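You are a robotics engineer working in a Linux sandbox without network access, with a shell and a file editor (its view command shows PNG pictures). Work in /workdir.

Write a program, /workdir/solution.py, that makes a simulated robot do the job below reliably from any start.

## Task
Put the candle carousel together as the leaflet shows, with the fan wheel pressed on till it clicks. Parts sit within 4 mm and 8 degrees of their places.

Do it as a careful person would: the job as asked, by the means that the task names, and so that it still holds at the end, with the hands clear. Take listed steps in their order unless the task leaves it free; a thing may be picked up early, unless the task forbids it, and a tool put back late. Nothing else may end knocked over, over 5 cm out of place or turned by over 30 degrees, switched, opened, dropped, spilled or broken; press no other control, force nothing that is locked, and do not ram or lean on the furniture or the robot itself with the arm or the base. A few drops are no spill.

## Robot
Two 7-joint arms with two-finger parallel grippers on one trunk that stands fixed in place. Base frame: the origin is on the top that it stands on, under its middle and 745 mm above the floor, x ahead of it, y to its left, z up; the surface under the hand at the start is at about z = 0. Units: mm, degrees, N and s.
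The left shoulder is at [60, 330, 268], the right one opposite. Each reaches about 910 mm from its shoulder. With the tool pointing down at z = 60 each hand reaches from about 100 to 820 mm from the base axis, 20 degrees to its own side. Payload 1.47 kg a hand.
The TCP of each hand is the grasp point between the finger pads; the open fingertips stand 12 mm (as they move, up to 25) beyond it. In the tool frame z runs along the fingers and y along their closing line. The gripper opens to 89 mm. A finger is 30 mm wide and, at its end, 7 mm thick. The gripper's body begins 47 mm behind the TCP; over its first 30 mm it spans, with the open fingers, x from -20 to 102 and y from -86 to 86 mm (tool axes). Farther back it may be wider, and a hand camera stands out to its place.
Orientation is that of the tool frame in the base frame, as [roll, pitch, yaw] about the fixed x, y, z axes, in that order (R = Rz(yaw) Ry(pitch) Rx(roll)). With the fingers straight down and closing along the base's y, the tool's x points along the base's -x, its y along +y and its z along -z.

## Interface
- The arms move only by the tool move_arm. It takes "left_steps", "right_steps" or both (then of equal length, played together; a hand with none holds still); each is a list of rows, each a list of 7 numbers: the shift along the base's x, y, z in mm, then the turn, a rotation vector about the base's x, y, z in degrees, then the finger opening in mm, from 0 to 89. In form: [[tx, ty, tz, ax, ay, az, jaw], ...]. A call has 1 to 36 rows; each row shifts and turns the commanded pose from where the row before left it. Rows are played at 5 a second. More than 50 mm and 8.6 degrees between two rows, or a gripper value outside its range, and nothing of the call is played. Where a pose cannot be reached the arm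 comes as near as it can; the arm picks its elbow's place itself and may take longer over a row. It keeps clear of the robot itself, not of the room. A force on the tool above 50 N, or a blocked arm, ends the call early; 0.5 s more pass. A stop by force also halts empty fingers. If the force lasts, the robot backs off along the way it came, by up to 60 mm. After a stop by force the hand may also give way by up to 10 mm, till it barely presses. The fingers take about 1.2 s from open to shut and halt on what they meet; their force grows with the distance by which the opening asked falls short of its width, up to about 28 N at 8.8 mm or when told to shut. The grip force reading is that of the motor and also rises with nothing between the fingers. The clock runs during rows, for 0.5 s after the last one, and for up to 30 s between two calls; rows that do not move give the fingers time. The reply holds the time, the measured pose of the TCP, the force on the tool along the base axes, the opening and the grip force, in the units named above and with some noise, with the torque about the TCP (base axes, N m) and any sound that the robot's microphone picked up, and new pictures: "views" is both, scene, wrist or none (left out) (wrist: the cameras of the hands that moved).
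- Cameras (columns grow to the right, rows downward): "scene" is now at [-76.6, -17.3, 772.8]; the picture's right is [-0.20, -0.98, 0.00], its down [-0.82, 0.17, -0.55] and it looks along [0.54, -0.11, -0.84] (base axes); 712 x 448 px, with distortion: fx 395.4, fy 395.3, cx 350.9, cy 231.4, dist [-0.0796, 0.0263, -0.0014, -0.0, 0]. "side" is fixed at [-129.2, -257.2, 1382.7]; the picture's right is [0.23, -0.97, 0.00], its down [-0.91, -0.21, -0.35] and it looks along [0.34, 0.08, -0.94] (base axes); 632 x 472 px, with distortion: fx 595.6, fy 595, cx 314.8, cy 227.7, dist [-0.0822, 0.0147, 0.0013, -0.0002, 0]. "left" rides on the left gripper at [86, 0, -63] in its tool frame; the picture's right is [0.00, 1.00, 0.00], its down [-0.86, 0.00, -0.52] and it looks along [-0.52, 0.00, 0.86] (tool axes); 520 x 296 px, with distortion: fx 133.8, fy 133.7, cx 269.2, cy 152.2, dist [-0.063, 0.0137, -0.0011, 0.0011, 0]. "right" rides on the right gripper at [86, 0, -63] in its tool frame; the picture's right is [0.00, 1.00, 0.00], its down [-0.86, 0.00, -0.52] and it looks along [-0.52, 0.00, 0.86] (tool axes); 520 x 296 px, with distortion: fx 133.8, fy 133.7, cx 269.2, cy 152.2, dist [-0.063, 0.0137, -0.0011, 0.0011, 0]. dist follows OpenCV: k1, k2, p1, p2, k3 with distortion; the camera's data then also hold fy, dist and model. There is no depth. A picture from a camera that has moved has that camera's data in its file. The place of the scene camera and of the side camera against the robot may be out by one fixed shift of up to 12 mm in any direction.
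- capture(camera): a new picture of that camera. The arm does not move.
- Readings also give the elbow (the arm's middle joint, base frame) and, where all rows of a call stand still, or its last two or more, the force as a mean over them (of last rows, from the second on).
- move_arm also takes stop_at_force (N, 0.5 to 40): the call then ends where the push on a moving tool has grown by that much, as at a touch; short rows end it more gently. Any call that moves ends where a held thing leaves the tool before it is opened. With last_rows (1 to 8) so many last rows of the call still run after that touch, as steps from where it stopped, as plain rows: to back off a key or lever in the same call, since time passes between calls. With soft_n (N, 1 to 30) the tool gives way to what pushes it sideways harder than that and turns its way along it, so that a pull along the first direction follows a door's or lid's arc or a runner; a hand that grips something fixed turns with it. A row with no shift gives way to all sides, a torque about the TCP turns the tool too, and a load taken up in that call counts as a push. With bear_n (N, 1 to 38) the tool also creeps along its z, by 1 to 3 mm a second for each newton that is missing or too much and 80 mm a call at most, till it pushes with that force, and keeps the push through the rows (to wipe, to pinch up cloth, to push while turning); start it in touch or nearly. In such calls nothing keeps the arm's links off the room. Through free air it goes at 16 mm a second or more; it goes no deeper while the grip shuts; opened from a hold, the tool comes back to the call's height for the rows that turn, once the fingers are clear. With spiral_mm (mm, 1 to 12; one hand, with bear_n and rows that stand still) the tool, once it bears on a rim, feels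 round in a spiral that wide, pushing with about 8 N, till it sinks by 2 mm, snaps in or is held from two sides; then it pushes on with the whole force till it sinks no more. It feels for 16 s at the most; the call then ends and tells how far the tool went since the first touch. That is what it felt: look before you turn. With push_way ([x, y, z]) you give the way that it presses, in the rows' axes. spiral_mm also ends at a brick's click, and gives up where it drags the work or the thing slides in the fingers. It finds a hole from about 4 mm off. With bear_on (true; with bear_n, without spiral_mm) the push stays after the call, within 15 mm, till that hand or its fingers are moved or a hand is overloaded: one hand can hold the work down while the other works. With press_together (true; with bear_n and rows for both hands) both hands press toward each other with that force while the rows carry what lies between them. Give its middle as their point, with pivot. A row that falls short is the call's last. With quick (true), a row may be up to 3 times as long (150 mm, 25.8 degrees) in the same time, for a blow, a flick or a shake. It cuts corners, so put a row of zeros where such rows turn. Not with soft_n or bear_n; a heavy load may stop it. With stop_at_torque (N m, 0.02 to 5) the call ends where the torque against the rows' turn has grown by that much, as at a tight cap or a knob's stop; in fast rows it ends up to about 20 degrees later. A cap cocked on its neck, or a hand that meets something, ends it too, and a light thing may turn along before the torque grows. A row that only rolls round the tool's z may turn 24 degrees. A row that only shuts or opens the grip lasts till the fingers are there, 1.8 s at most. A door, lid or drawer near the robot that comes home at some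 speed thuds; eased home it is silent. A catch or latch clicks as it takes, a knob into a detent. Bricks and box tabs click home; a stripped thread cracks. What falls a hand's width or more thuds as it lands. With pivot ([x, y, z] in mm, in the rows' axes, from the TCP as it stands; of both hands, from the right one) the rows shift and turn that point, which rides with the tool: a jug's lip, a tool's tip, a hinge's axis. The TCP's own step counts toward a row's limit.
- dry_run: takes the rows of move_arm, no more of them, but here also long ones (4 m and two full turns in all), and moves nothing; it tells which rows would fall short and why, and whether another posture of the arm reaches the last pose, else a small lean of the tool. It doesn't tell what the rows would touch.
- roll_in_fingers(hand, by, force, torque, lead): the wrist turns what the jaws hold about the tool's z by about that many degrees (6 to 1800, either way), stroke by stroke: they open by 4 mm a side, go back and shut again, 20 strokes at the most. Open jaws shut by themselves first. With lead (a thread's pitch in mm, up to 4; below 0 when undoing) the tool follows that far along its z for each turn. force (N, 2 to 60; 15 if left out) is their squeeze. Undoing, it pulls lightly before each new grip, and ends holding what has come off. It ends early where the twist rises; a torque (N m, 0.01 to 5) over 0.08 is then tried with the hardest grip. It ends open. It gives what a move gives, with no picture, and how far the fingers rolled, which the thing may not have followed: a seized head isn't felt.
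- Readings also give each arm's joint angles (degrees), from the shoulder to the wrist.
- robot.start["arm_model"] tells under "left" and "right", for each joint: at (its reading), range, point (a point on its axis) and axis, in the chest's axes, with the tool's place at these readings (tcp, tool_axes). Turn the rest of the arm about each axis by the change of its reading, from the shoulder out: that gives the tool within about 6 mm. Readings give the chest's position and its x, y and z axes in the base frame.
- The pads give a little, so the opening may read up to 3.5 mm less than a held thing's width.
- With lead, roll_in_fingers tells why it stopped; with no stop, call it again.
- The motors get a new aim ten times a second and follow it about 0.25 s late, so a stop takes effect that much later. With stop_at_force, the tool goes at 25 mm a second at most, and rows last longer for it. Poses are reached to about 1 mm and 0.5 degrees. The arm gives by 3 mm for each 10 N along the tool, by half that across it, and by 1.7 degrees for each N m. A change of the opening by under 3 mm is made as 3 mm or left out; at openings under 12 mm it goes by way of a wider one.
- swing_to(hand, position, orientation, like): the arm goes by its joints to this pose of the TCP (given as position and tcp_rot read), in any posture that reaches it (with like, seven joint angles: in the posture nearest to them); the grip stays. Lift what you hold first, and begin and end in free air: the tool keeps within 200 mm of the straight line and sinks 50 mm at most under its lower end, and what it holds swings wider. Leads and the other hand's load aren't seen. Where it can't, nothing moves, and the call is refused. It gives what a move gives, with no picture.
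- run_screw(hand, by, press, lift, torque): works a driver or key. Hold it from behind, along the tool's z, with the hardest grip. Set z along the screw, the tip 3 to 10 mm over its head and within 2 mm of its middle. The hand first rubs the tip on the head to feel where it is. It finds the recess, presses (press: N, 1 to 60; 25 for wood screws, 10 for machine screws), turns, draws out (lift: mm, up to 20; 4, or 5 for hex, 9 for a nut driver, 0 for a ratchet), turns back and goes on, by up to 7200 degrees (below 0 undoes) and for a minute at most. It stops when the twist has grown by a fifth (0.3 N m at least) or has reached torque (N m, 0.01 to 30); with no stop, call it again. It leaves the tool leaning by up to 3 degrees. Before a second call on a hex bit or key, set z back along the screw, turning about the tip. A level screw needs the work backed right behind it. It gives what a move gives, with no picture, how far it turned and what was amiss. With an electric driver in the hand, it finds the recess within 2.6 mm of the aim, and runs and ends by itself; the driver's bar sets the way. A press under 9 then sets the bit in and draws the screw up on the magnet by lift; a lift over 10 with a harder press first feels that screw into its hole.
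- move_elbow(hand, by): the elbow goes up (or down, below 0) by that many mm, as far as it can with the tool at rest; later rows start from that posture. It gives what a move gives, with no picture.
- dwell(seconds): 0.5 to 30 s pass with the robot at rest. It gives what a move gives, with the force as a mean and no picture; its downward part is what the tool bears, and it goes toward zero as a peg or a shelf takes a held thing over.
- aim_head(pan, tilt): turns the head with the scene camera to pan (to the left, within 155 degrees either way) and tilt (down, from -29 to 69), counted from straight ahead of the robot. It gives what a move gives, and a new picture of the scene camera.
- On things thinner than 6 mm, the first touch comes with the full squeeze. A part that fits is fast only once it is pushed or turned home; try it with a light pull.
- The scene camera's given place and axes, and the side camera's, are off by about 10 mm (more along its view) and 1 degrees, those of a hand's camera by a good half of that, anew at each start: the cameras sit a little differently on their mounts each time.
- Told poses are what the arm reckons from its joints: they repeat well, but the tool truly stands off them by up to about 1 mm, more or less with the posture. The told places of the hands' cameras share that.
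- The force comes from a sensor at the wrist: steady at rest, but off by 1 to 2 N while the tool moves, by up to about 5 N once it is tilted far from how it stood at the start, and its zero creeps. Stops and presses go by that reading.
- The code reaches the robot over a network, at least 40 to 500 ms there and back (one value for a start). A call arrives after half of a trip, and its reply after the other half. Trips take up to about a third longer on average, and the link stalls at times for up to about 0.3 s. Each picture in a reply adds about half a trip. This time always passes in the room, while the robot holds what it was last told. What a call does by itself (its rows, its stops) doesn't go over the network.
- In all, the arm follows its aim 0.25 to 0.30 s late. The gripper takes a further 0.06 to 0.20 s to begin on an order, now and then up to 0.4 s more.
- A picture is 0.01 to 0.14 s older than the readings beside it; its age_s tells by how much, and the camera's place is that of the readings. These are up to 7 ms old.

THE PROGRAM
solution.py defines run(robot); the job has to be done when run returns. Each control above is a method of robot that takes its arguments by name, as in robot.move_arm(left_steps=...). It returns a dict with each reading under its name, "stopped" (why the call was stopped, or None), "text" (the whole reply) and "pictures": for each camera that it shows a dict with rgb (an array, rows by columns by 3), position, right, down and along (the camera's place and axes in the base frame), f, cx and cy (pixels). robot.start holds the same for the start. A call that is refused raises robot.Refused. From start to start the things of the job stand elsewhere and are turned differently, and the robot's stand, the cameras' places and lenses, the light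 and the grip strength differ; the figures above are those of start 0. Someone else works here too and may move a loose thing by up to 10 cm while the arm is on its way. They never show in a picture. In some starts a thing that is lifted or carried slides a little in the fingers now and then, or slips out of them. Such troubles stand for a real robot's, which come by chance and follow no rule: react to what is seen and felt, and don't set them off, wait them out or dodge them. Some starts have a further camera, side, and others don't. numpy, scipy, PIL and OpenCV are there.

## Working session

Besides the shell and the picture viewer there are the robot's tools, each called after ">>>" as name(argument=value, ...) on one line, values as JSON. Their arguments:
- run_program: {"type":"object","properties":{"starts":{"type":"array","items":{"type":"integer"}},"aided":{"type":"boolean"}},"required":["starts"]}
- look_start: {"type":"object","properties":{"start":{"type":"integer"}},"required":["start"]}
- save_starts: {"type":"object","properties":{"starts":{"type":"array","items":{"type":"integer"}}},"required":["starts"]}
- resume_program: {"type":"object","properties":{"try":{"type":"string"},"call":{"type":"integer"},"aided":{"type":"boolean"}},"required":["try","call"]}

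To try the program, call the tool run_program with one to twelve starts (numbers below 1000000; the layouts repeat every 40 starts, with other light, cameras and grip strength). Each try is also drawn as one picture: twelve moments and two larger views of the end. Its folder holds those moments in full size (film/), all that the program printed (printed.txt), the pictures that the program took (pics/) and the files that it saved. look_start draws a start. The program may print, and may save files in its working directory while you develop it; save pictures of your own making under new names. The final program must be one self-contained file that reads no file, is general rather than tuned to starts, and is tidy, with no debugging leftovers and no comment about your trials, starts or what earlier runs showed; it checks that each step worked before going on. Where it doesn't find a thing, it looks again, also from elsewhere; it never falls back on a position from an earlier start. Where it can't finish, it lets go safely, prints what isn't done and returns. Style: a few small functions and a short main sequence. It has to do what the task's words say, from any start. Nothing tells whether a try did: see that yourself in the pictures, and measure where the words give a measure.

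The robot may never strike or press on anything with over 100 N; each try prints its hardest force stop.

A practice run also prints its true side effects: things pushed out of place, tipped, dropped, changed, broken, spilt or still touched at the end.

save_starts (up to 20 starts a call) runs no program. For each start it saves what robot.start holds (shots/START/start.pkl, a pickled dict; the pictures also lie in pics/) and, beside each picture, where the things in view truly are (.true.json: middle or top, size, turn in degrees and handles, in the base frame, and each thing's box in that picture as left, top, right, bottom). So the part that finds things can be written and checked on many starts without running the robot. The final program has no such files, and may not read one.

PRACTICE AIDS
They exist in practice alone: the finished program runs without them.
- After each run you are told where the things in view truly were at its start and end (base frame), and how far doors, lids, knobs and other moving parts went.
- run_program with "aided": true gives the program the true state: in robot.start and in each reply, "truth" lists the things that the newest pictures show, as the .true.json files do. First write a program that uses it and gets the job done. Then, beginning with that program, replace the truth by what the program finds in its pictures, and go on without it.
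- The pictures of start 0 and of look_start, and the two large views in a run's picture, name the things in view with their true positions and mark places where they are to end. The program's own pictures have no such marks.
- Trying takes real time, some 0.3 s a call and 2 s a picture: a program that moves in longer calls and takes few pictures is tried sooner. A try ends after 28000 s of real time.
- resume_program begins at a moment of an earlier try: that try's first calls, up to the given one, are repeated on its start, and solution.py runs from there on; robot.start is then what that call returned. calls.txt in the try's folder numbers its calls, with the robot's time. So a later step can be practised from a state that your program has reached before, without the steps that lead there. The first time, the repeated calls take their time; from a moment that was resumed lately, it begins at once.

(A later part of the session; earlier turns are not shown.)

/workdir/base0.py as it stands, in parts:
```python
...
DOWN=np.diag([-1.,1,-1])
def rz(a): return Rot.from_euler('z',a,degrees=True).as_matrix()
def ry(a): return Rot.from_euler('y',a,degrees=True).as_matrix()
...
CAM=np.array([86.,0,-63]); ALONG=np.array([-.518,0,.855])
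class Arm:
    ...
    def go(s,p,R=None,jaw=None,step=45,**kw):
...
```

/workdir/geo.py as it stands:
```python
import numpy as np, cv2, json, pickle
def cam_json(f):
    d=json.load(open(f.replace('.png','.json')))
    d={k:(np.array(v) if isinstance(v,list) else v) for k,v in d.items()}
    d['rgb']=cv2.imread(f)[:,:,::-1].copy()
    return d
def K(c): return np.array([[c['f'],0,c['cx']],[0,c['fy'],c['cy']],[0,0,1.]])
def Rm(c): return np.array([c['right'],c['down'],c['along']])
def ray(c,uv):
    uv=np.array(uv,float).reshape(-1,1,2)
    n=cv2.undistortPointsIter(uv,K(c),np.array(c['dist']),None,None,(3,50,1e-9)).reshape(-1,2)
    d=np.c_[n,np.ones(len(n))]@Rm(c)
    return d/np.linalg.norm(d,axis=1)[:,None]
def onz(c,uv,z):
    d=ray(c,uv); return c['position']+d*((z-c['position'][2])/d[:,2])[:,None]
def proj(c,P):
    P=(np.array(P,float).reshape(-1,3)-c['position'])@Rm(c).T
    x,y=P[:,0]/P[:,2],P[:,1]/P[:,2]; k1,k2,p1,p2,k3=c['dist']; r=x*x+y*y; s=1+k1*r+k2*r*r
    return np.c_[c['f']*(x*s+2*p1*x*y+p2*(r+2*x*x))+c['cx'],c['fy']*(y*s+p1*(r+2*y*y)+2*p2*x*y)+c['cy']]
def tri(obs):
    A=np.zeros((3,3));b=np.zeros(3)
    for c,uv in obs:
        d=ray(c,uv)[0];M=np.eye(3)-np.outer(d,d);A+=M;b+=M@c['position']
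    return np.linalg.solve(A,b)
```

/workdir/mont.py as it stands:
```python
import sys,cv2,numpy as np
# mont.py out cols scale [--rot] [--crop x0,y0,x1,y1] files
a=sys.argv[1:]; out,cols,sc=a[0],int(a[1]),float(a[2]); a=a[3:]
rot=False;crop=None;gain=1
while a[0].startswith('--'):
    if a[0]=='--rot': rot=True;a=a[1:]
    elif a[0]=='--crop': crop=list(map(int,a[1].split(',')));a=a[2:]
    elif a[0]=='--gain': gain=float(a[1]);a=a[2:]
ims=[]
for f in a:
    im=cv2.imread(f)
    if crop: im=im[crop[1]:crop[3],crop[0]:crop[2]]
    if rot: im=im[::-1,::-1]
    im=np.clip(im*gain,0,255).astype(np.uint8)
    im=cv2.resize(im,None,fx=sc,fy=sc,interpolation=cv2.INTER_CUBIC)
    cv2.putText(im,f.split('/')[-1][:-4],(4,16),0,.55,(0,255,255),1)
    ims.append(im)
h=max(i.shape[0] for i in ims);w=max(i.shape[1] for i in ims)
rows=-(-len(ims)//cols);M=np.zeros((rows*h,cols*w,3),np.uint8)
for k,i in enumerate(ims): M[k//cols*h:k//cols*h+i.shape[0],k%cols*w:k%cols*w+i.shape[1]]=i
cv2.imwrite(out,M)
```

View /workdir/v/m.png

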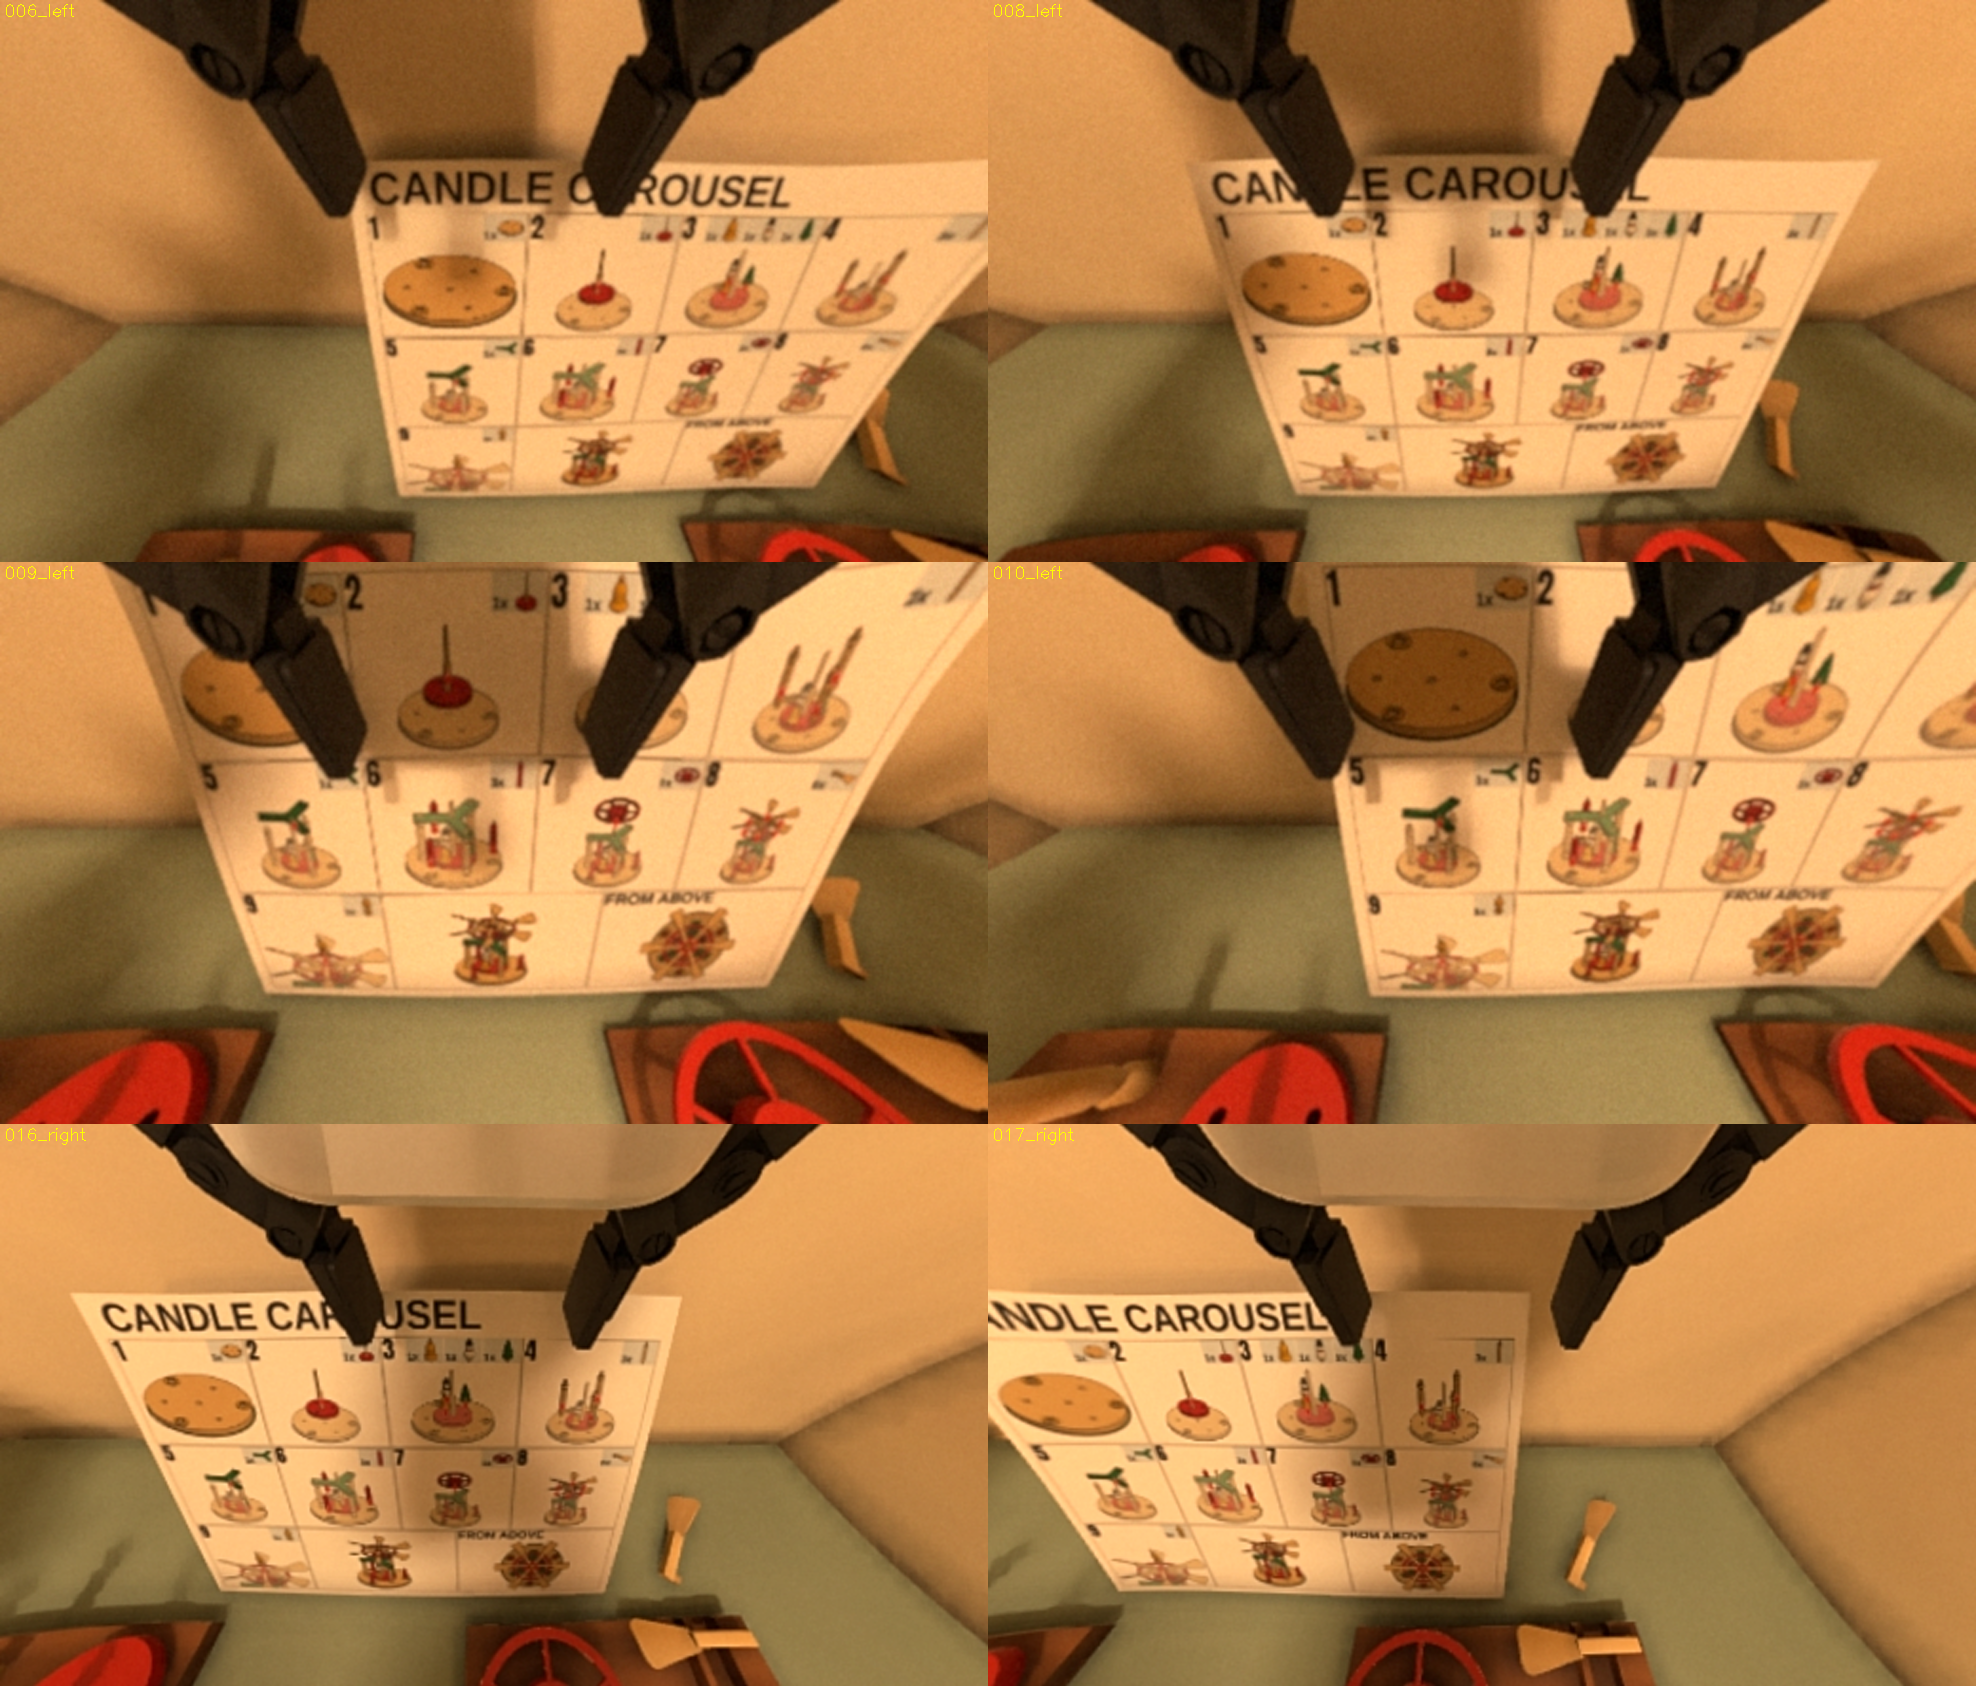

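View /workdir/v/m2.png

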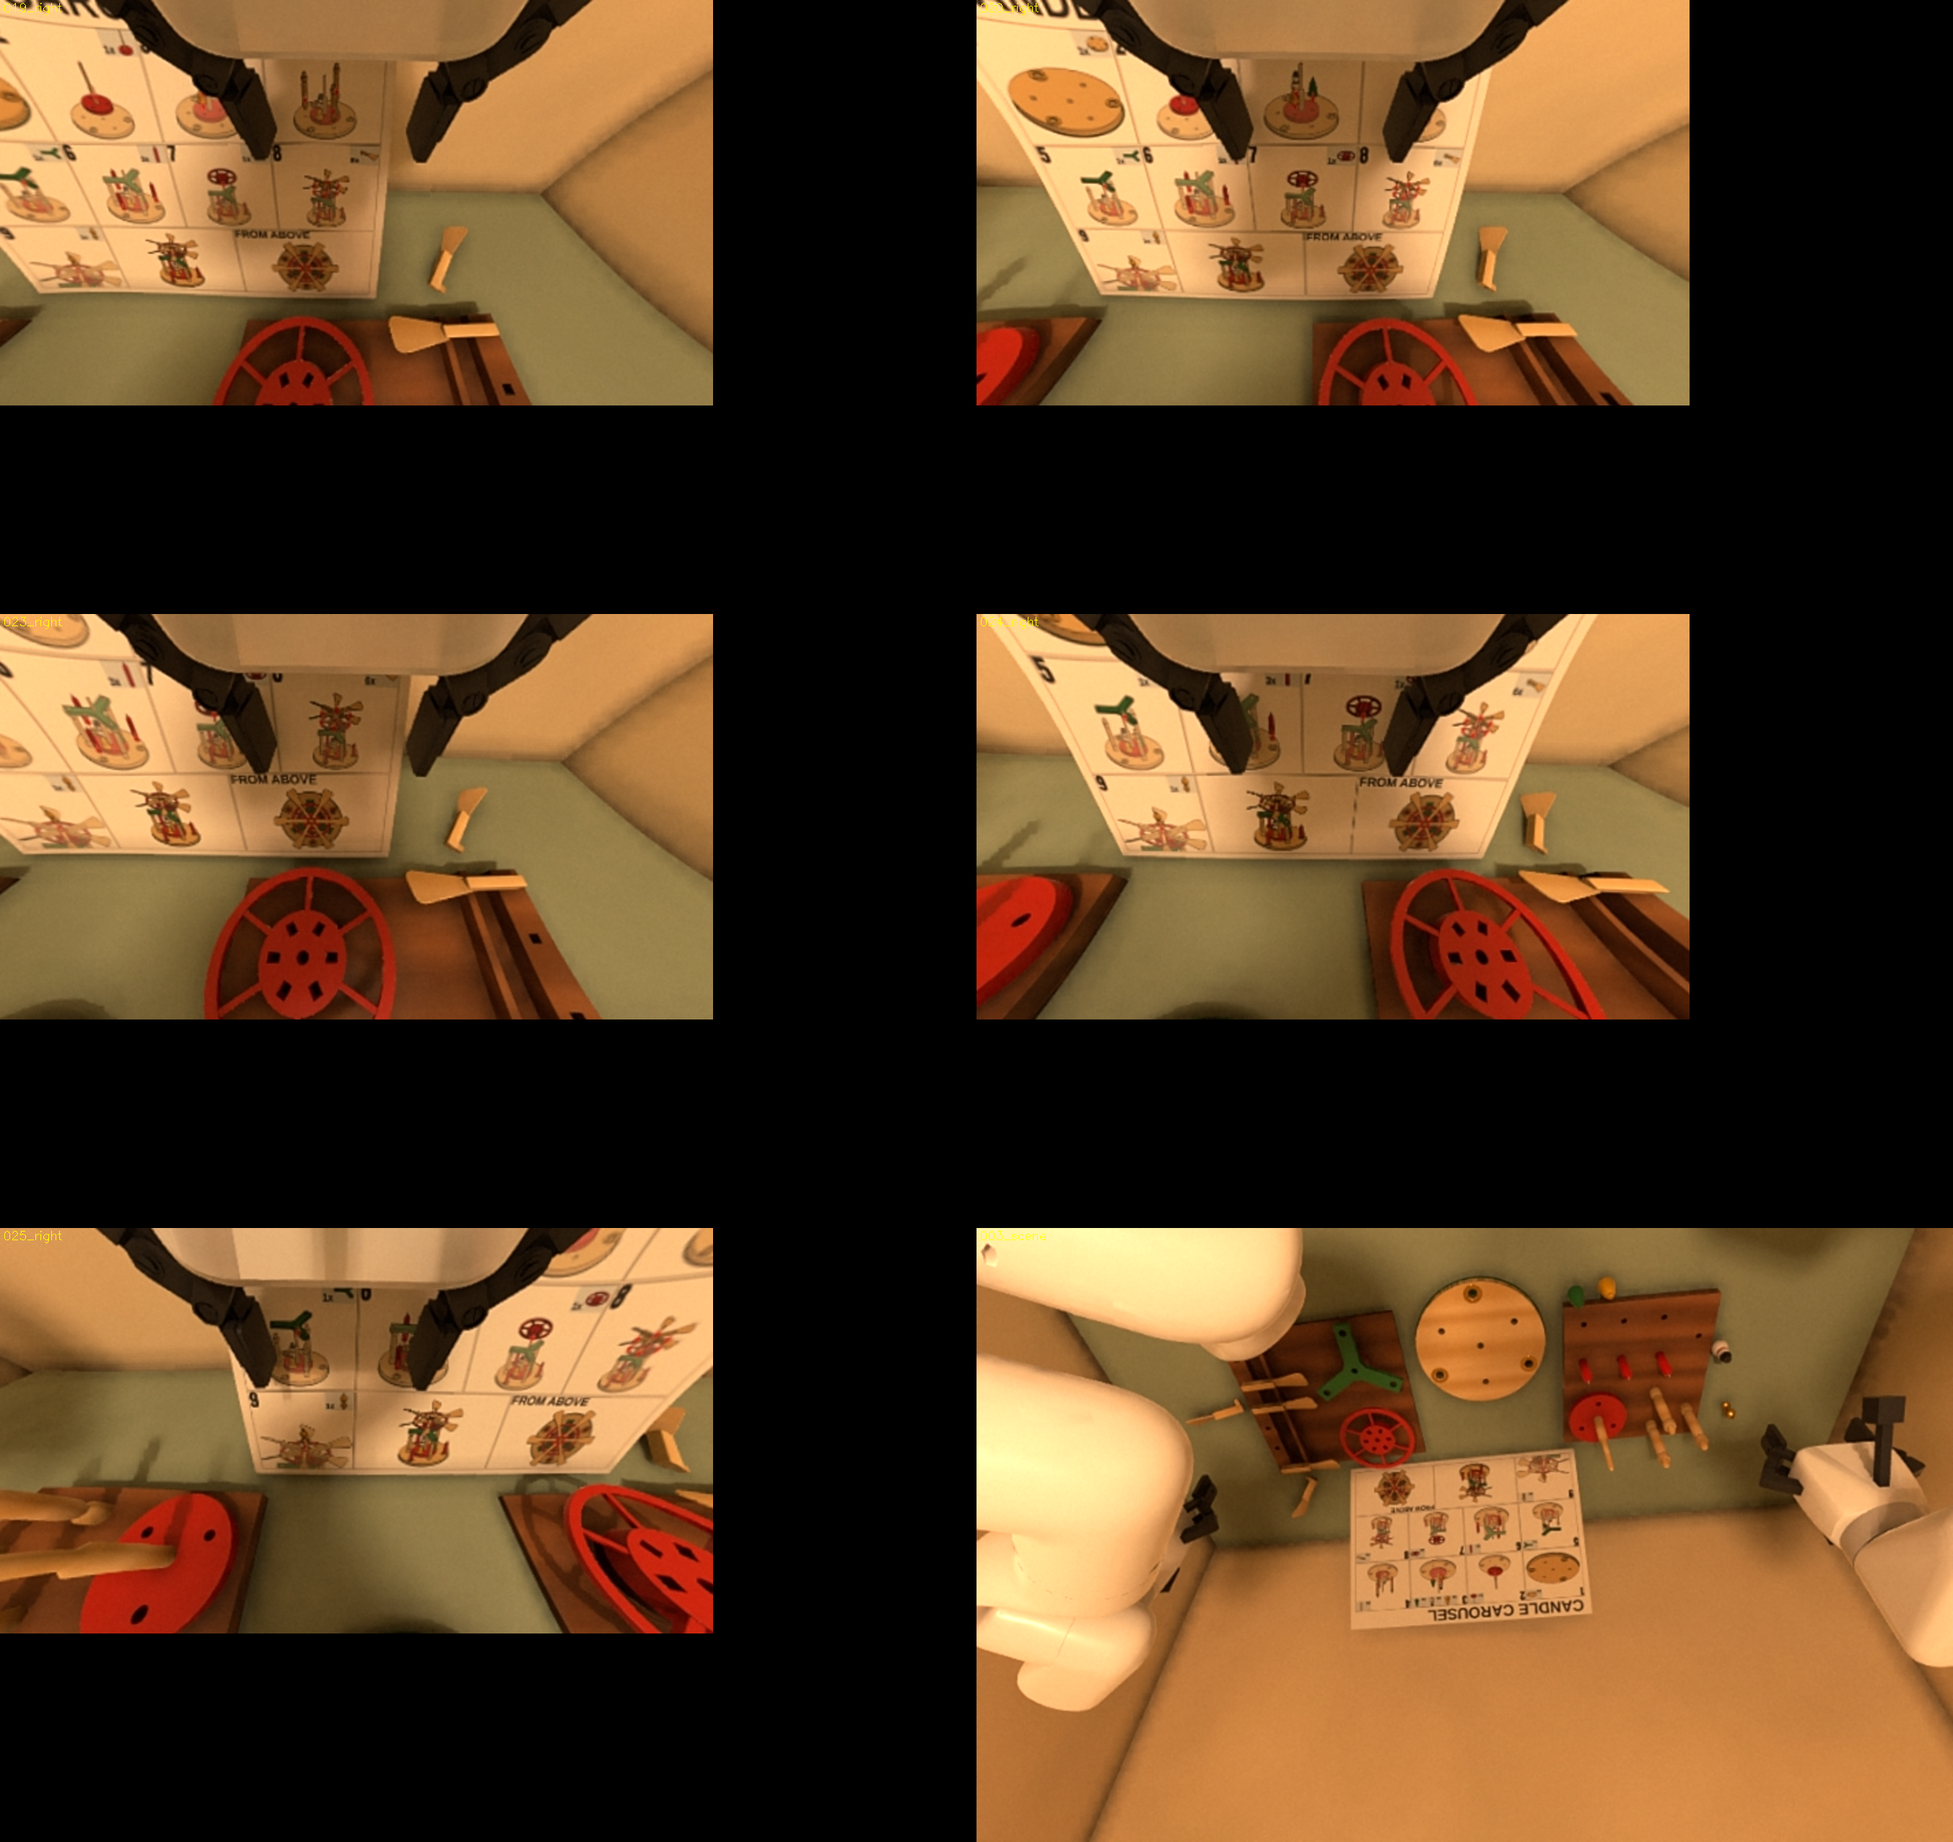

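```bash
cd /workdir; python3 -c "
from geo import *
P='runs/004_start0/pics/'
a,b,c=[cam_json(P+f) for f in ('016_right.png','020_right.png','024_right.png')]
def u(x,y,s=1.9): return (519.5-x/s,295.5-y/s)
k=2706/1988
print(tri([(a,u(538,1562-1124)),(b,u((1395-994)*k,273*k)),(c,u((1450-994)*k,(836-625)*k))]))
print(tri([(a,u(198,1405-1124)),(b,u((1085-994)*k,103*k))]))
print(tri([(a,u(455,1480-1124)),(b,u((1325-994)*k,182*k)),(c,u((1388-994)*k,(720-625)*k))]))
"
cat > e2.py <<'E'
def orbit(A,t,specs,safe=260):
    for dist,yaw,pitch in specs:
        R=rz(yaw)@ry(-pitch)@DOWN
        p=np.array(t,float)-dist*R@ALONG-R@CAM
        if np.linalg.norm(p[:2]-A.p[:2])>30 or np.linalg.norm(R-A.R)>.3:
            A.go([*A.p[:2],max(A.p[2],safe)]); turn(A,[*p[:2],max(p[2],safe)],R,yaw)
        A.go(p,R,views='wrist'); print(A.side,t,dist,yaw,pitch,A.p,A.rep[A.side+'_joint angles'])
def turn(A,p,R,yaw):
    y0=getattr(A,'yaw',0)
    if abs(yaw-y0)>120: A.go((A.p+p)/2,rz((y0+yaw)/2)@DOWN)
    A.go(p,R); A.yaw=yaw
def run(robot):
    L,R=Arm(robot,'left'),Arm(robot,'right')
    L.go([330,330,300],DOWN)
    orbit(R,[324,-53,19],[(170,0,-25),(150,0,0),(150,90,0),(150,180,0),(150,135,-20),(130,45,10)])
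    orbit(R,[340,-242,36],[(130,0,-20),(130,90,0),(120,180,10)])
    orbit(R,[465,-240,36],[(120,180,-20),(115,90,10),(115,0,15)])
    orbit(R,[384,-390,29],[(115,0,-15),(112,0,20),(115,90,10),(115,180,10),(115,270,10)])
    orbit(R,[397,-528,9],[(125,270,0),(125,180,0),(125,90,0),(125,0,0)])
    R.go([400,-400,300],DOWN)
    orbit(L,[324,-53,19],[(170,0,-25),(150,0,0),(150,90,0),(150,180,0),(150,135,-20),(130,45,10)])
    orbit(L,[365,319,28],[(120,0,15),(120,90,15),(120,250,15)])
    orbit(L,[256,115,28],[(125,0,15),(125,90,5),(125,180,0)])
    orbit(L,[470,130,60],[(200,90,20),(200,0,20)])
    orbit(L,[470,240,80],[(170,270,20),(170,0,20)])
    orbit(L,[460,370,20],[(120,270,15),(120,0,15)])
    L.go([*L.p[:2],300])
E
cat base0.py e2.py > solution.py
```

```text
[ 584.67934192 -242.89437875   29.74974535]
[666.21712595  36.93099317 190.81837972]
[ 634.40235082 -163.85667862  126.08038163]
```

>>> run_program(starts=[0])

```text
start 0: the program ran to its end; ended at 309 s after 126 calls; force stops 0; side effects: none; picture: runs/005_start0/film.png
truly, at the start (base frame, mm): carousel base middle [324.0, -53.0, 9.0], turned -88.0 degrees; red turntable middle [470.0, 130.0, 87.0], turned -90.0 degrees; wooden fir middle [259.0, 93.0, 31.0], turned -85.0 degrees; wooden snowman middle [365.0, 319.0, 28.0], turned -110.0 degrees; wooden bell middle [254.0, 138.0, 25.0], turned -90.0 degrees; turned post middle [500.0, 225.0, 71.0], turned -90.0 degrees; red candle middle [368.0, 105.0, 41.0], turned -90.0 degrees; turned post middle [470.0, 280.0, 71.0], turned -90.0 degrees; red candle middle [368.0, 165.0, 41.0], turned -90.0 degrees; turned post middle [435.0, 225.0, 71.0], turned -90.0 degrees; red candle middle [368.0, 225.0, 41.0], turned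 -90.0 degrees; green crown piece middle [340.0, -242.0, 31.0], turned -29.0 degrees; fan vane middle [397.0, -528.0, 9.0], turned -81.0 degrees; fan vane middle [340.0, -391.0, 29.0], turned 91.0 degrees; fan vane middle [384.0, -390.0, 29.0], turned 91.0 degrees; fan vane middle [608.0, -436.0, 9.0], turned -36.0 degrees
truly, at the end (base frame, mm): carousel base middle [324.0, -53.0, 9.0], turned -88.0 degrees; red turntable middle [470.0, 130.0, 87.0], turned -90.0 degrees; wooden fir middle [259.0, 93.0, 31.0], turned -85.0 degrees; wooden snowman middle [365.0, 319.0, 28.0], turned -110.0 degrees; wooden bell middle [254.0, 138.0, 25.0], turned -90.0 degrees; turned post middle [500.0, 225.0, 71.0], turned -90.0 degrees; red candle middle [368.0, 105.0, 41.0], turned -90.0 degrees; turned post middle [470.0, 280.0, 71.0], turned -90.0 degrees; red candle middle [368.0, 165.0, 41.0], turned -90.0 degrees; turned post middle [435.0, 225.0, 71.0], turned -90.0 degrees; red candle middle [368.0, 225.0, 41.0], turned -90.0 degrees; green crown piece middle [340.0, -242.0, 31.0], turned -29.0 degrees; fan vane middle [397.0, -528.0, 9.0], turned -81.0 degrees; fan vane middle [340.0, -391.0, 29.0], turned 91.0 degrees; fan vane middle [384.0, -390.0, 29.0], turned 91.0 degrees; fan vane middle [608.0, -436.0, 9.0], turned -36.0 degrees
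2, -8.7, -26.5, 155.7, 10.7, 34.9, 68.9]
right [384, -390, 29] 115 180 10 [ 363.6 -390.8   68.6] [29.3, -7.6, -40.3, 151.6, -9.8, 45.0, -2.8]
right [384, -390, 29] 115 270 10 [ 384.2 -409.9   68.8] [52.8, -17.9, -65.5, 154.9, -43.9, 39.4, -65.7]
right [397, -528, 9] 125 270 0 [ 397.9 -548.    52.9] [66.2, -38.1, -100.1, 138.7, -54.4, 48.8, -83.9]
right [397, -528, 9] 125 180 0 [ 375.8 -528.8   53.2] [43.4, 6.1, -74.2, 148.7, 12.2, 30.1, -41.2]
right [397, -528, 9] 125 90 0 [ 397.4 -507.    52.8] [12.1, 3.9, -39.2, 147.0, 4.3, 30.3, 59.2]
right [397, -528, 9] 125 0 0 [ 417.9 -528.1   53.2] [-5.6, 7.8, -23.0, 141.5, 6.3, 31.3, 146.0]
left [324, -53, 19] 170 0 -25 [356.4 -54.6  95. ] [41.3, 25.8, 4.0, 105.0, 16.9, 68.4, -143.7]
left [324, -53, 19] 150 0 0 [331.  -53.3  84.1] [48.9, 12.4, 6.0, 127.5, -2.3, 40.4, -123.7]
left [324, -53, 19] 150 90 0 [323.5 -44.5  84.3] [43.9, 10.7, 11.0, 130.1, -3.2, 39.5, -32.9]
left [324, -53, 19] 150 180 0 [315.2 -53.   83.9] [46.3, 11.0, 10.1, 129.7, -2.9, 39.4, 58.2]
left [324, -53, 19] 150 135 -20 [303.  -31.6  77.4] [41.6, 2.2, 11.9, 151.1, -25.8, 7.7, 33.5]
left [324, -53, 19] 130 45 10 [330.4 -46.4  69.6] [57.8, 14.5, 0.0, 127.1, -15.0, 41.5, -65.6]
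GO left [378. 319. 260.] [375.2 289.2 258.2] stopped in row 9 (left hand): the arm was blocked; the commanded pose is now the measured one
left [365, 319, 28] 120 0 15 [377.6 319.1  72.5] [36.7, -22.5, -46.4, 168.3, -47.6, 18.5, -144.9]
left [365, 319, 28] 120 90 15 [364.8 332.3  72.5] [14.9, -12.4, -8.5, 159.3, -27.9, 38.3, -60.6]
left [365, 319, 28] 120 250 15 [360.5 307.   72.7] [-10.4, -10.5, 7.6, 156.6, 22.9, 42.4, 48.7]
left [256, 115, 28] 125 0 15 [265.4 115.8  75.5] [49.1, -21.6, 0.0, 169.9, -27.6, 24.4, -106.3]
left [256, 115, 28] 125 90 5 [254.7 132.3  74.5] [35.0, -18.5, 13.6, 163.3, 1.5, 38.6, -43.5]
left [256, 115, 28] 125 180 0 [234.4 115.   72.8] [16.7, -25.2, 39.8, 165.7, 26.8, 37.4, 31.9]
left [470, 130, 60] 200 90 20 [470.   76.2 155.8] [17.3, 17.5, 23.7, 107.8, -23.4, 71.4, -38.7]
left [470, 130, 60] 200 0 20 [416.2 130.2 156.8] [21.3, -15.9, 11.0, 151.9, -16.4, 27.3, -134.2]
left [470, 240, 80] 170 270 20 [470.2 269.9 156.4] [-18.3, -4.5, 17.6, 135.5, 27.2, 52.6, 72.0]
left [470, 240, 80] 170 0 20 [439.7 240.7 157.2] [16.4, -20.7, -2.4, 157.2, -13.3, 24.6, -155.0]
left [460, 370, 20] 120 270 15 [459.6 356.2  65.2] [-24.8, 6.1, 15.4, 140.4, 21.6, 38.4, 62.9]
left [460, 370, 20] 120 0 15 [473.4 369.5  64.5] [98.5, -6.6, -108.0, 152.4, -16.7, 11.3, -174.2]
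```

```bash
cd /workdir; P=runs/005_start0/pics; ls $P | grep png | tr '\n' ' '; F=($(ls $P/*_right.png | tail -n +2)); python3 mont.py v/m.png 3 1.27 --rot --gain 1.3 ${F[@]:0:12}; python3 mont.py v/m2.png 3 1.27 --rot --gain 1.3 ${F[@]:12:9}; head -c 2500 runs/005_start0/printed.txt
```

```text
000_left.png 000_right.png 000_scene.png 000_side.png 005_right.png 009_right.png 013_right.png 017_right.png 021_right.png 025_right.png 029_right.png 033_right.png 037_right.png 041_right.png 045_right.png 049_right.png 053_right.png 057_right.png 061_right.png 065_right.png 069_right.png 072_right.png 076_right.png 080_right.png 084_right.png 089_left.png 093_left.png 097_left.png 101_left.png 104_left.png 108_left.png 112_left.png 115_left.png 120_left.png 125_left.png 128_left.png 132_left.png 136_left.png 139_left.png 144_left.png 149_left.png 153_left.png 158_left.png right [324, -53, 19] 170 0 -25 [355.9 -51.7  94. ] [-75.4, -71.9, 87.8, 115.5, 68.0, 108.6, 168.9]
GO right [332. -53. 260.] [341.3 -52.9 259.4] None
GO right [332. -53.  84.] [340.5 -52.9 237.7] None
right [324, -53, 19] 150 0 0 [340.5 -52.9 237.7] [-57.9, -65.7, 65.8, 119.3, 56.4, 105.6, 175.3]
right [324, -53, 19] 150 90 0 [324.3 -44.7  84.5] [-44.0, -58.0, 86.5, 138.8, 65.1, 68.6, 90.9]
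right [324, -53, 19] 150 180 0 [316.  -52.4  84.2] [-37.3, -26.4, 86.1, 144.3, 38.4, 45.1, 18.9]
right [324, -53, 19] 150 135 -20 [302.6 -31.9  78.5] [-33.3, -52.7, 93.5, 139.3, 43.8, 52.7, 72.2]
right [324, -53, 19] 130 45 10 [330.7 -45.6  70.1] [-39.6, -61.5, 87.5, 145.9, 79.3, 61.5, 128.9]
right [340, -242, 36] 130 0 -20 [ 373.1 -242.1   74.3] [-83.3, -43.9, 92.4, 136.1, 45.6, 75.6, 156.0]
right [340, -242, 36] 130 90 0 [ 339.  -223.3   85.1] [-34.1, -32.1, 60.3, 159.5, 40.2, 45.7, 81.0]
right [340, -242, 36] 120 180 10 [ 322.8 -241.7   78.9] [-10.3, -15.6, 28.2, 157.3, 14.1, 47.6, 5.4]
right [465, -240, 36] 120 180 -20 [ 428.6 -240.9   64.8] [-37.0, -7.1, 53.0, 163.2, -4.8, 1.7, 21.7]
right [465, -240, 36] 115 90 10 [ 464.3 -219.7   76.1] [-34.2, 6.6, 45.9, 140.7, 9.6, 33.2, 93.5]
right [465, -240, 36] 115 0 15 [ 481.6 -239.1   77.2] [-80.3, -23.6, 99.4, 145.5, 49.5, 23.4, 157.9]
right [384, -390, 29] 115 0 -15 [ 418.7 -389.9   56.1] [-16.6, 8.4, 8.2, 136.7, -4.6, 50.1, 175.3]
right [384, -390, 29] 112 0 20 [ 399.5 -389.7   69.4] [-1.2, -11.8, -5.4, 169.1, 23.9, 3.2, 149.8]
right [384, -390, 29] 115 90 10 [ 383.5 -370.6   68.3] [14.2, -8.7, -26.5, 155.7, 10.7, 34.9, 68.9]
right [384, -390, 29] 115 180 10 [ 363.6 -390.8   68.6] [29.3, -7.6, -40.3, 151.6, -9.8, 45.0, -2.8]
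right [384, -390, 29] 115 270 10 [ 384.2 -409.9   68.8] [52.8, -17.9, -65.5, 154.9, -43.9, 39.4, -65.7]
right [397, -528, 9] 125 270 0 [ 397.9 -548.    52.9] [66.2, -38.1, -100.1, 138.7, -54.4, 48.8, -83.9]
right [397, -528, 9] 125 180 0 [ 375.8 -528.8   53.2] [43.4, 6.1, -74.2, 148.7, 12.2, 30.1, -41.2]
right [397, -528, 9] 125 90 0 [ 397.4 -507.    52.8] [12.1, 3.9, -39.2, 147.0, 4.3, 30.3, 59.2]
right [397, -528, 9] 125 0 0 [ 417.9 -528.1   53.2] [-5.6, 7.8, -23.0, 141.5, 6.3, 31.3, 146.0]
left [324, -53, 19] 170 0 -25 [356.4 -54.6  95. ] [41.3, 25.8, 4.0, 105.0, 16.9, 68.4, -143.7]
left [324, -53, 19] 150 0 0 [331.  -53.3  84.1] [48.9, 12.4, 6.0, 127.5, -2.3, 40.4, -123.7]
left [324, -53, 19] 150 90 0 [323.5 -44.5  84.3] [43.9, 10.7, 11.0, 130.1, -3.2, 39.5, -32.9]
left [324, -53, 19] 150 180 0 
```

View /workdir/v/m.png

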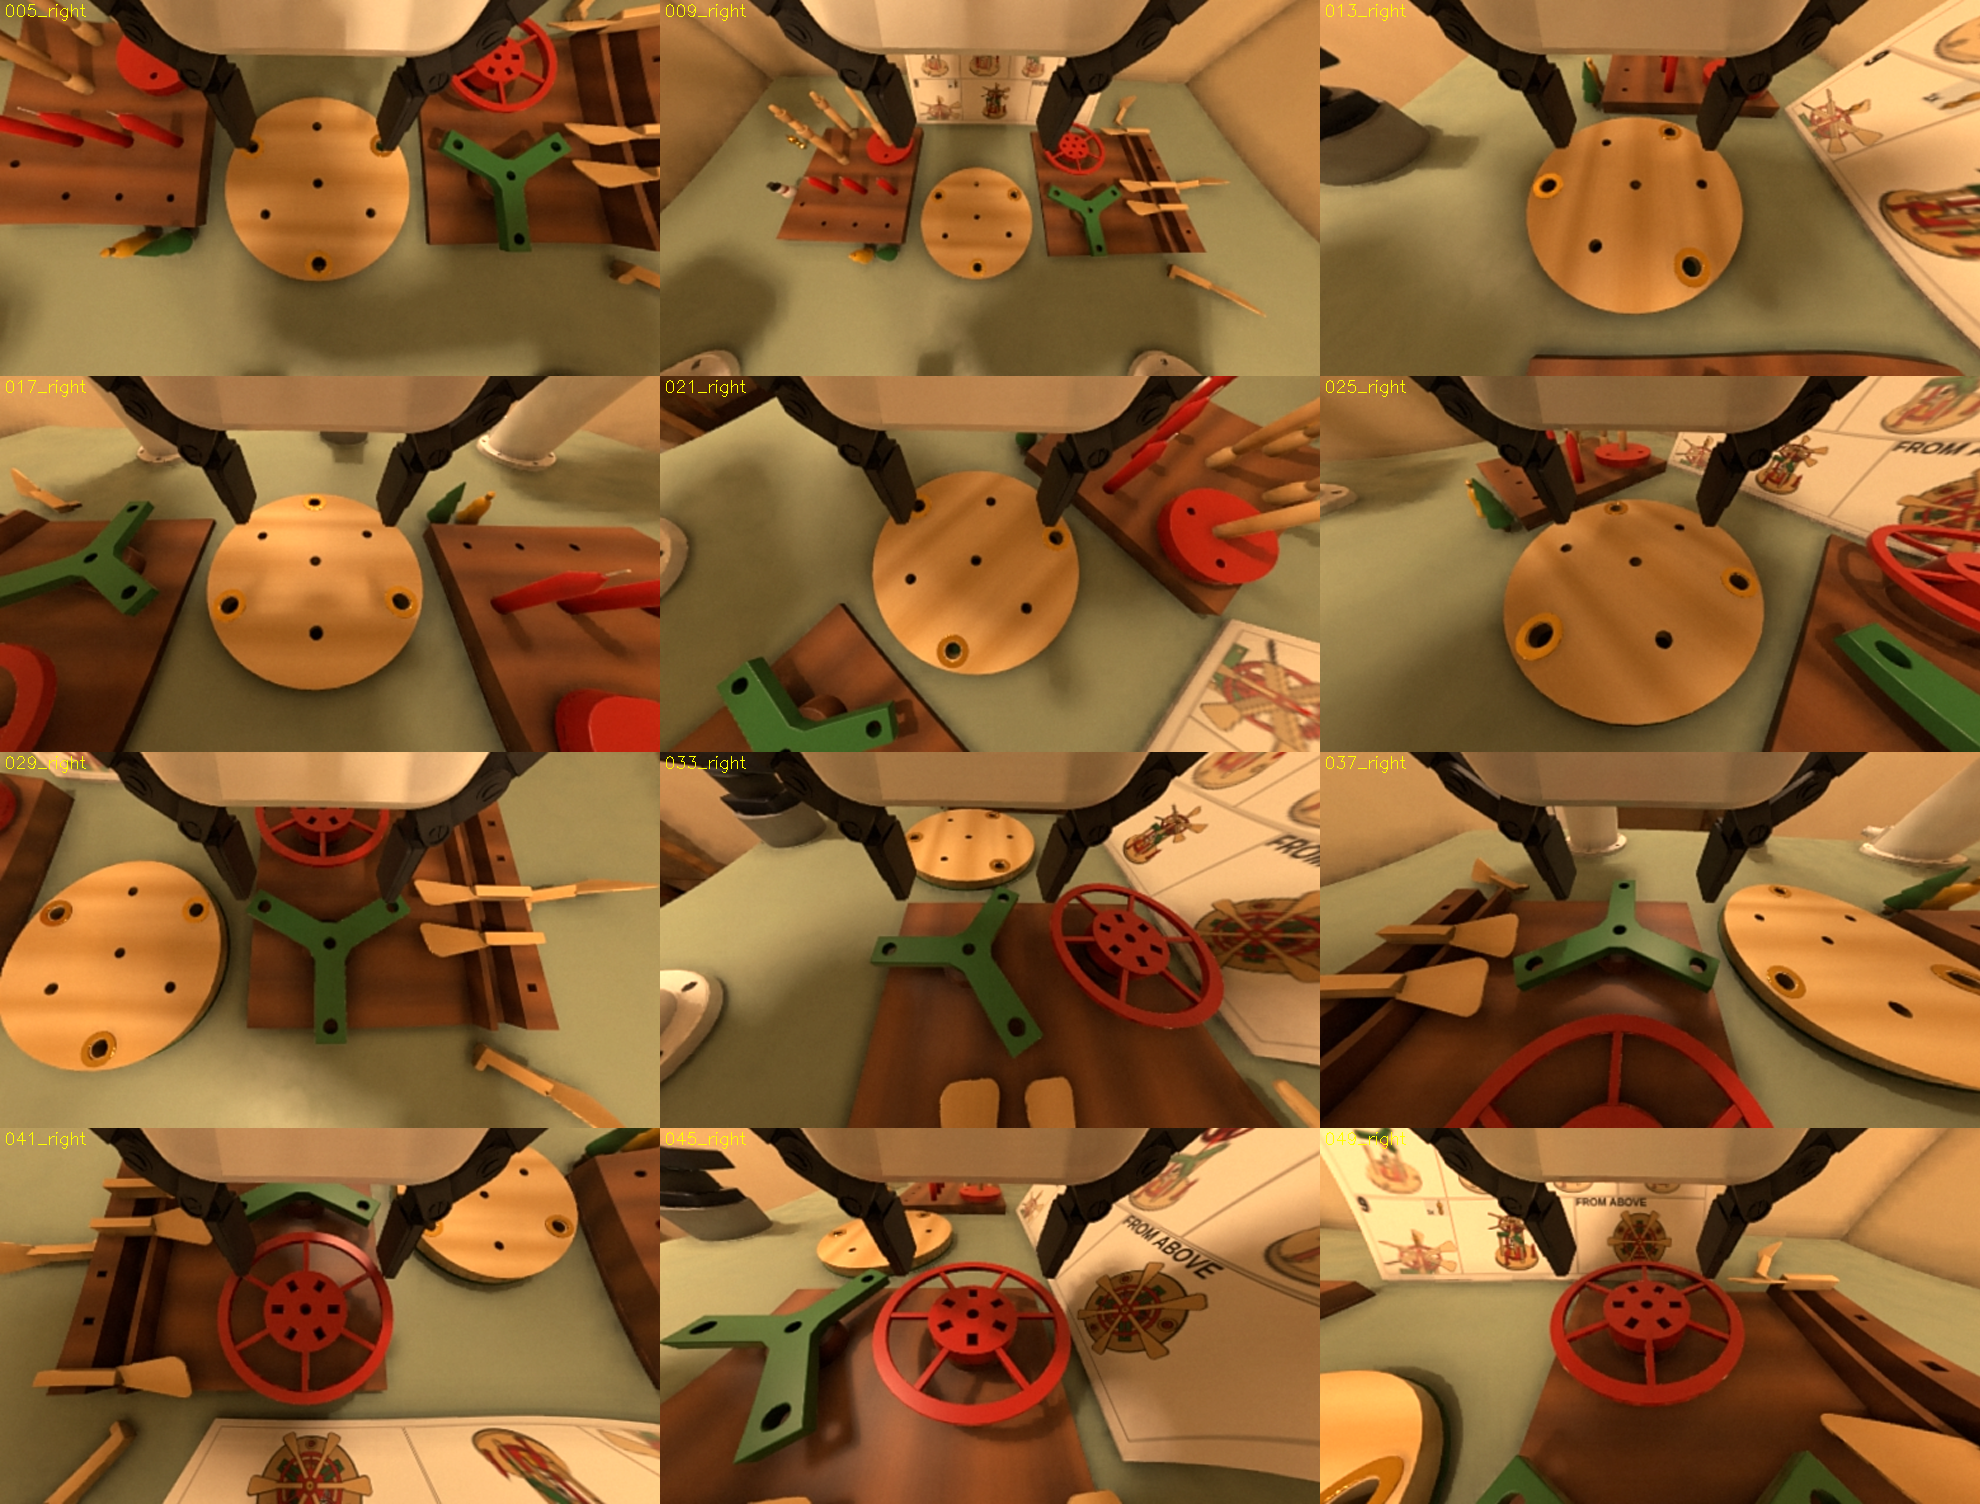

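View /workdir/v/m2.png

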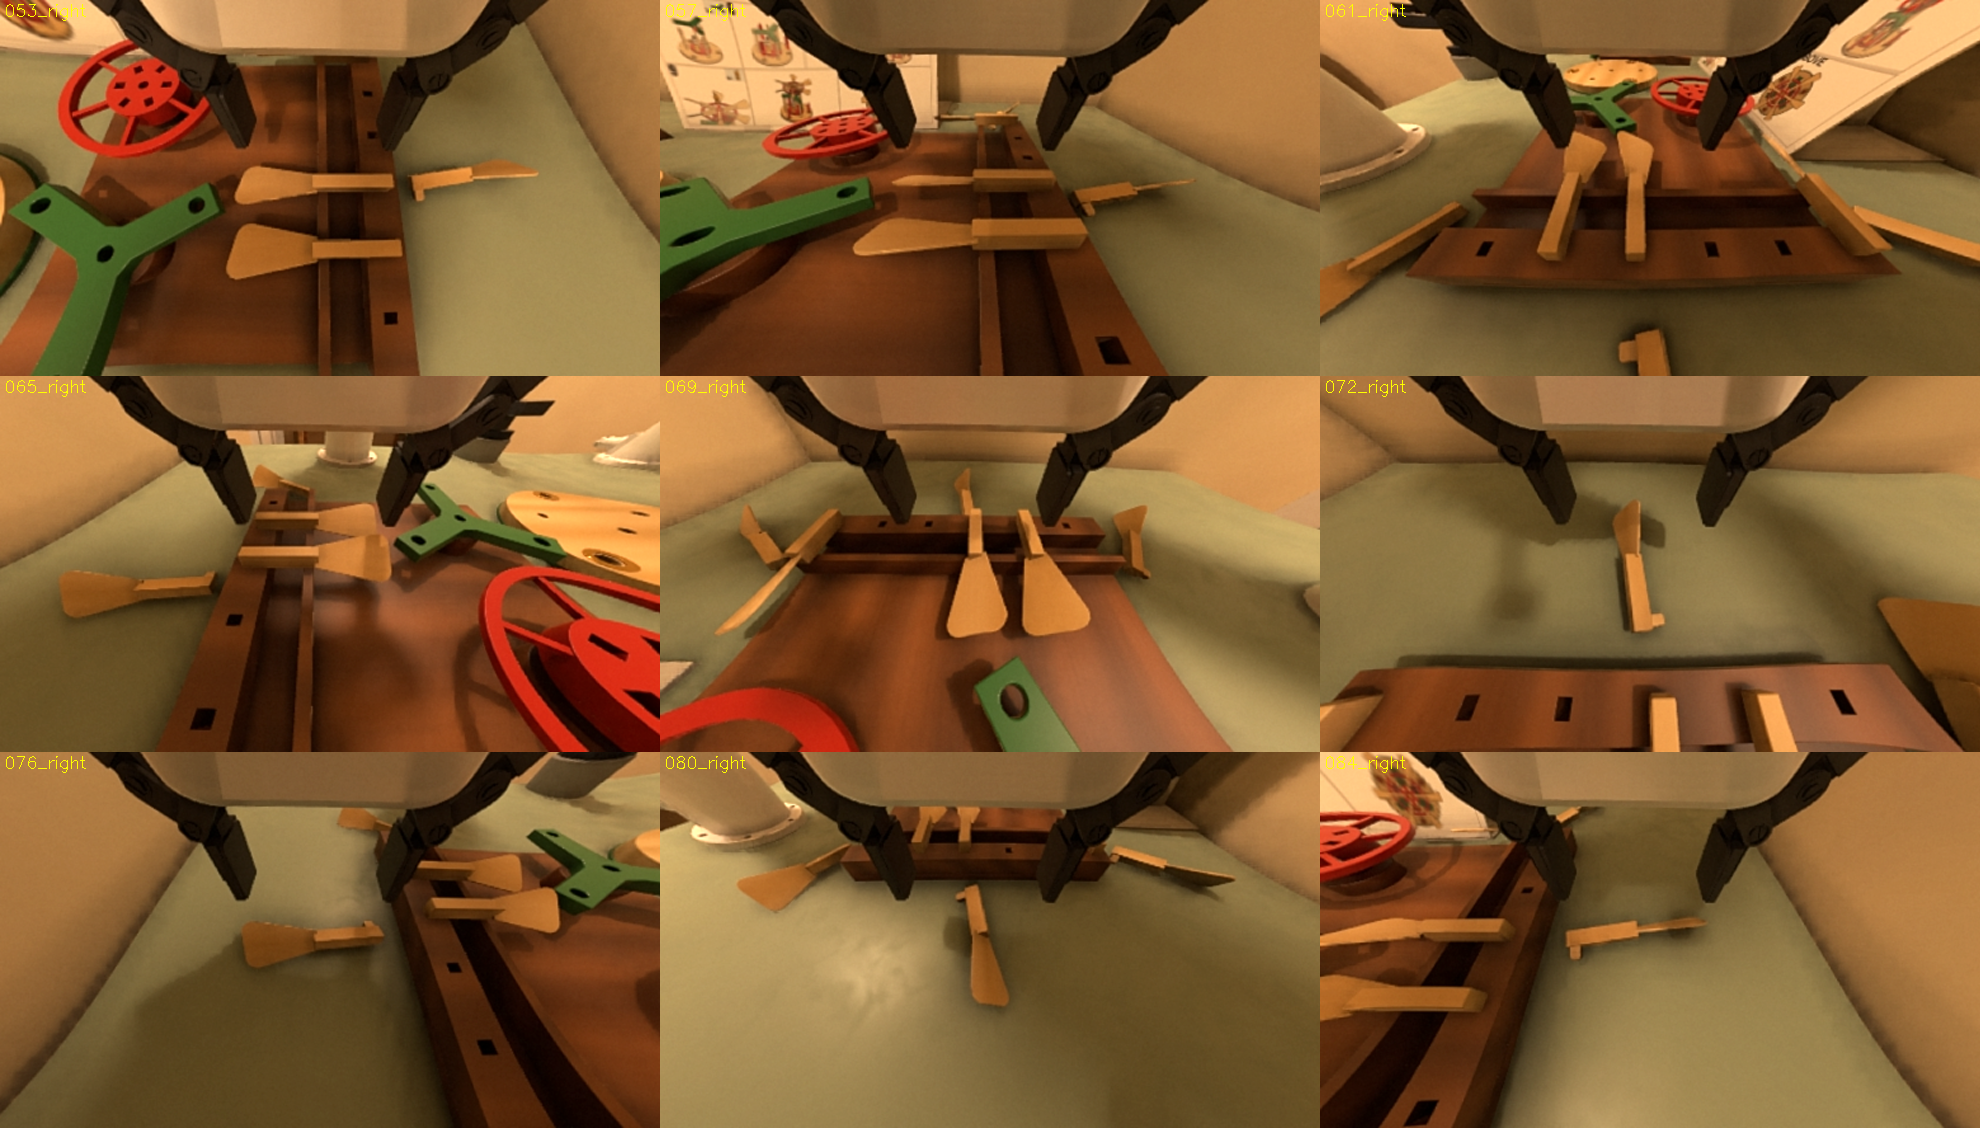

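```bash
cd /workdir; P=runs/005_start0/pics; F=($(ls $P/*_left.png | tail -n +2)); python3 mont.py v/m.png 3 1.27 --rot --gain 1.3 ${F[@]:6:12}
```

```text
(no output)
```

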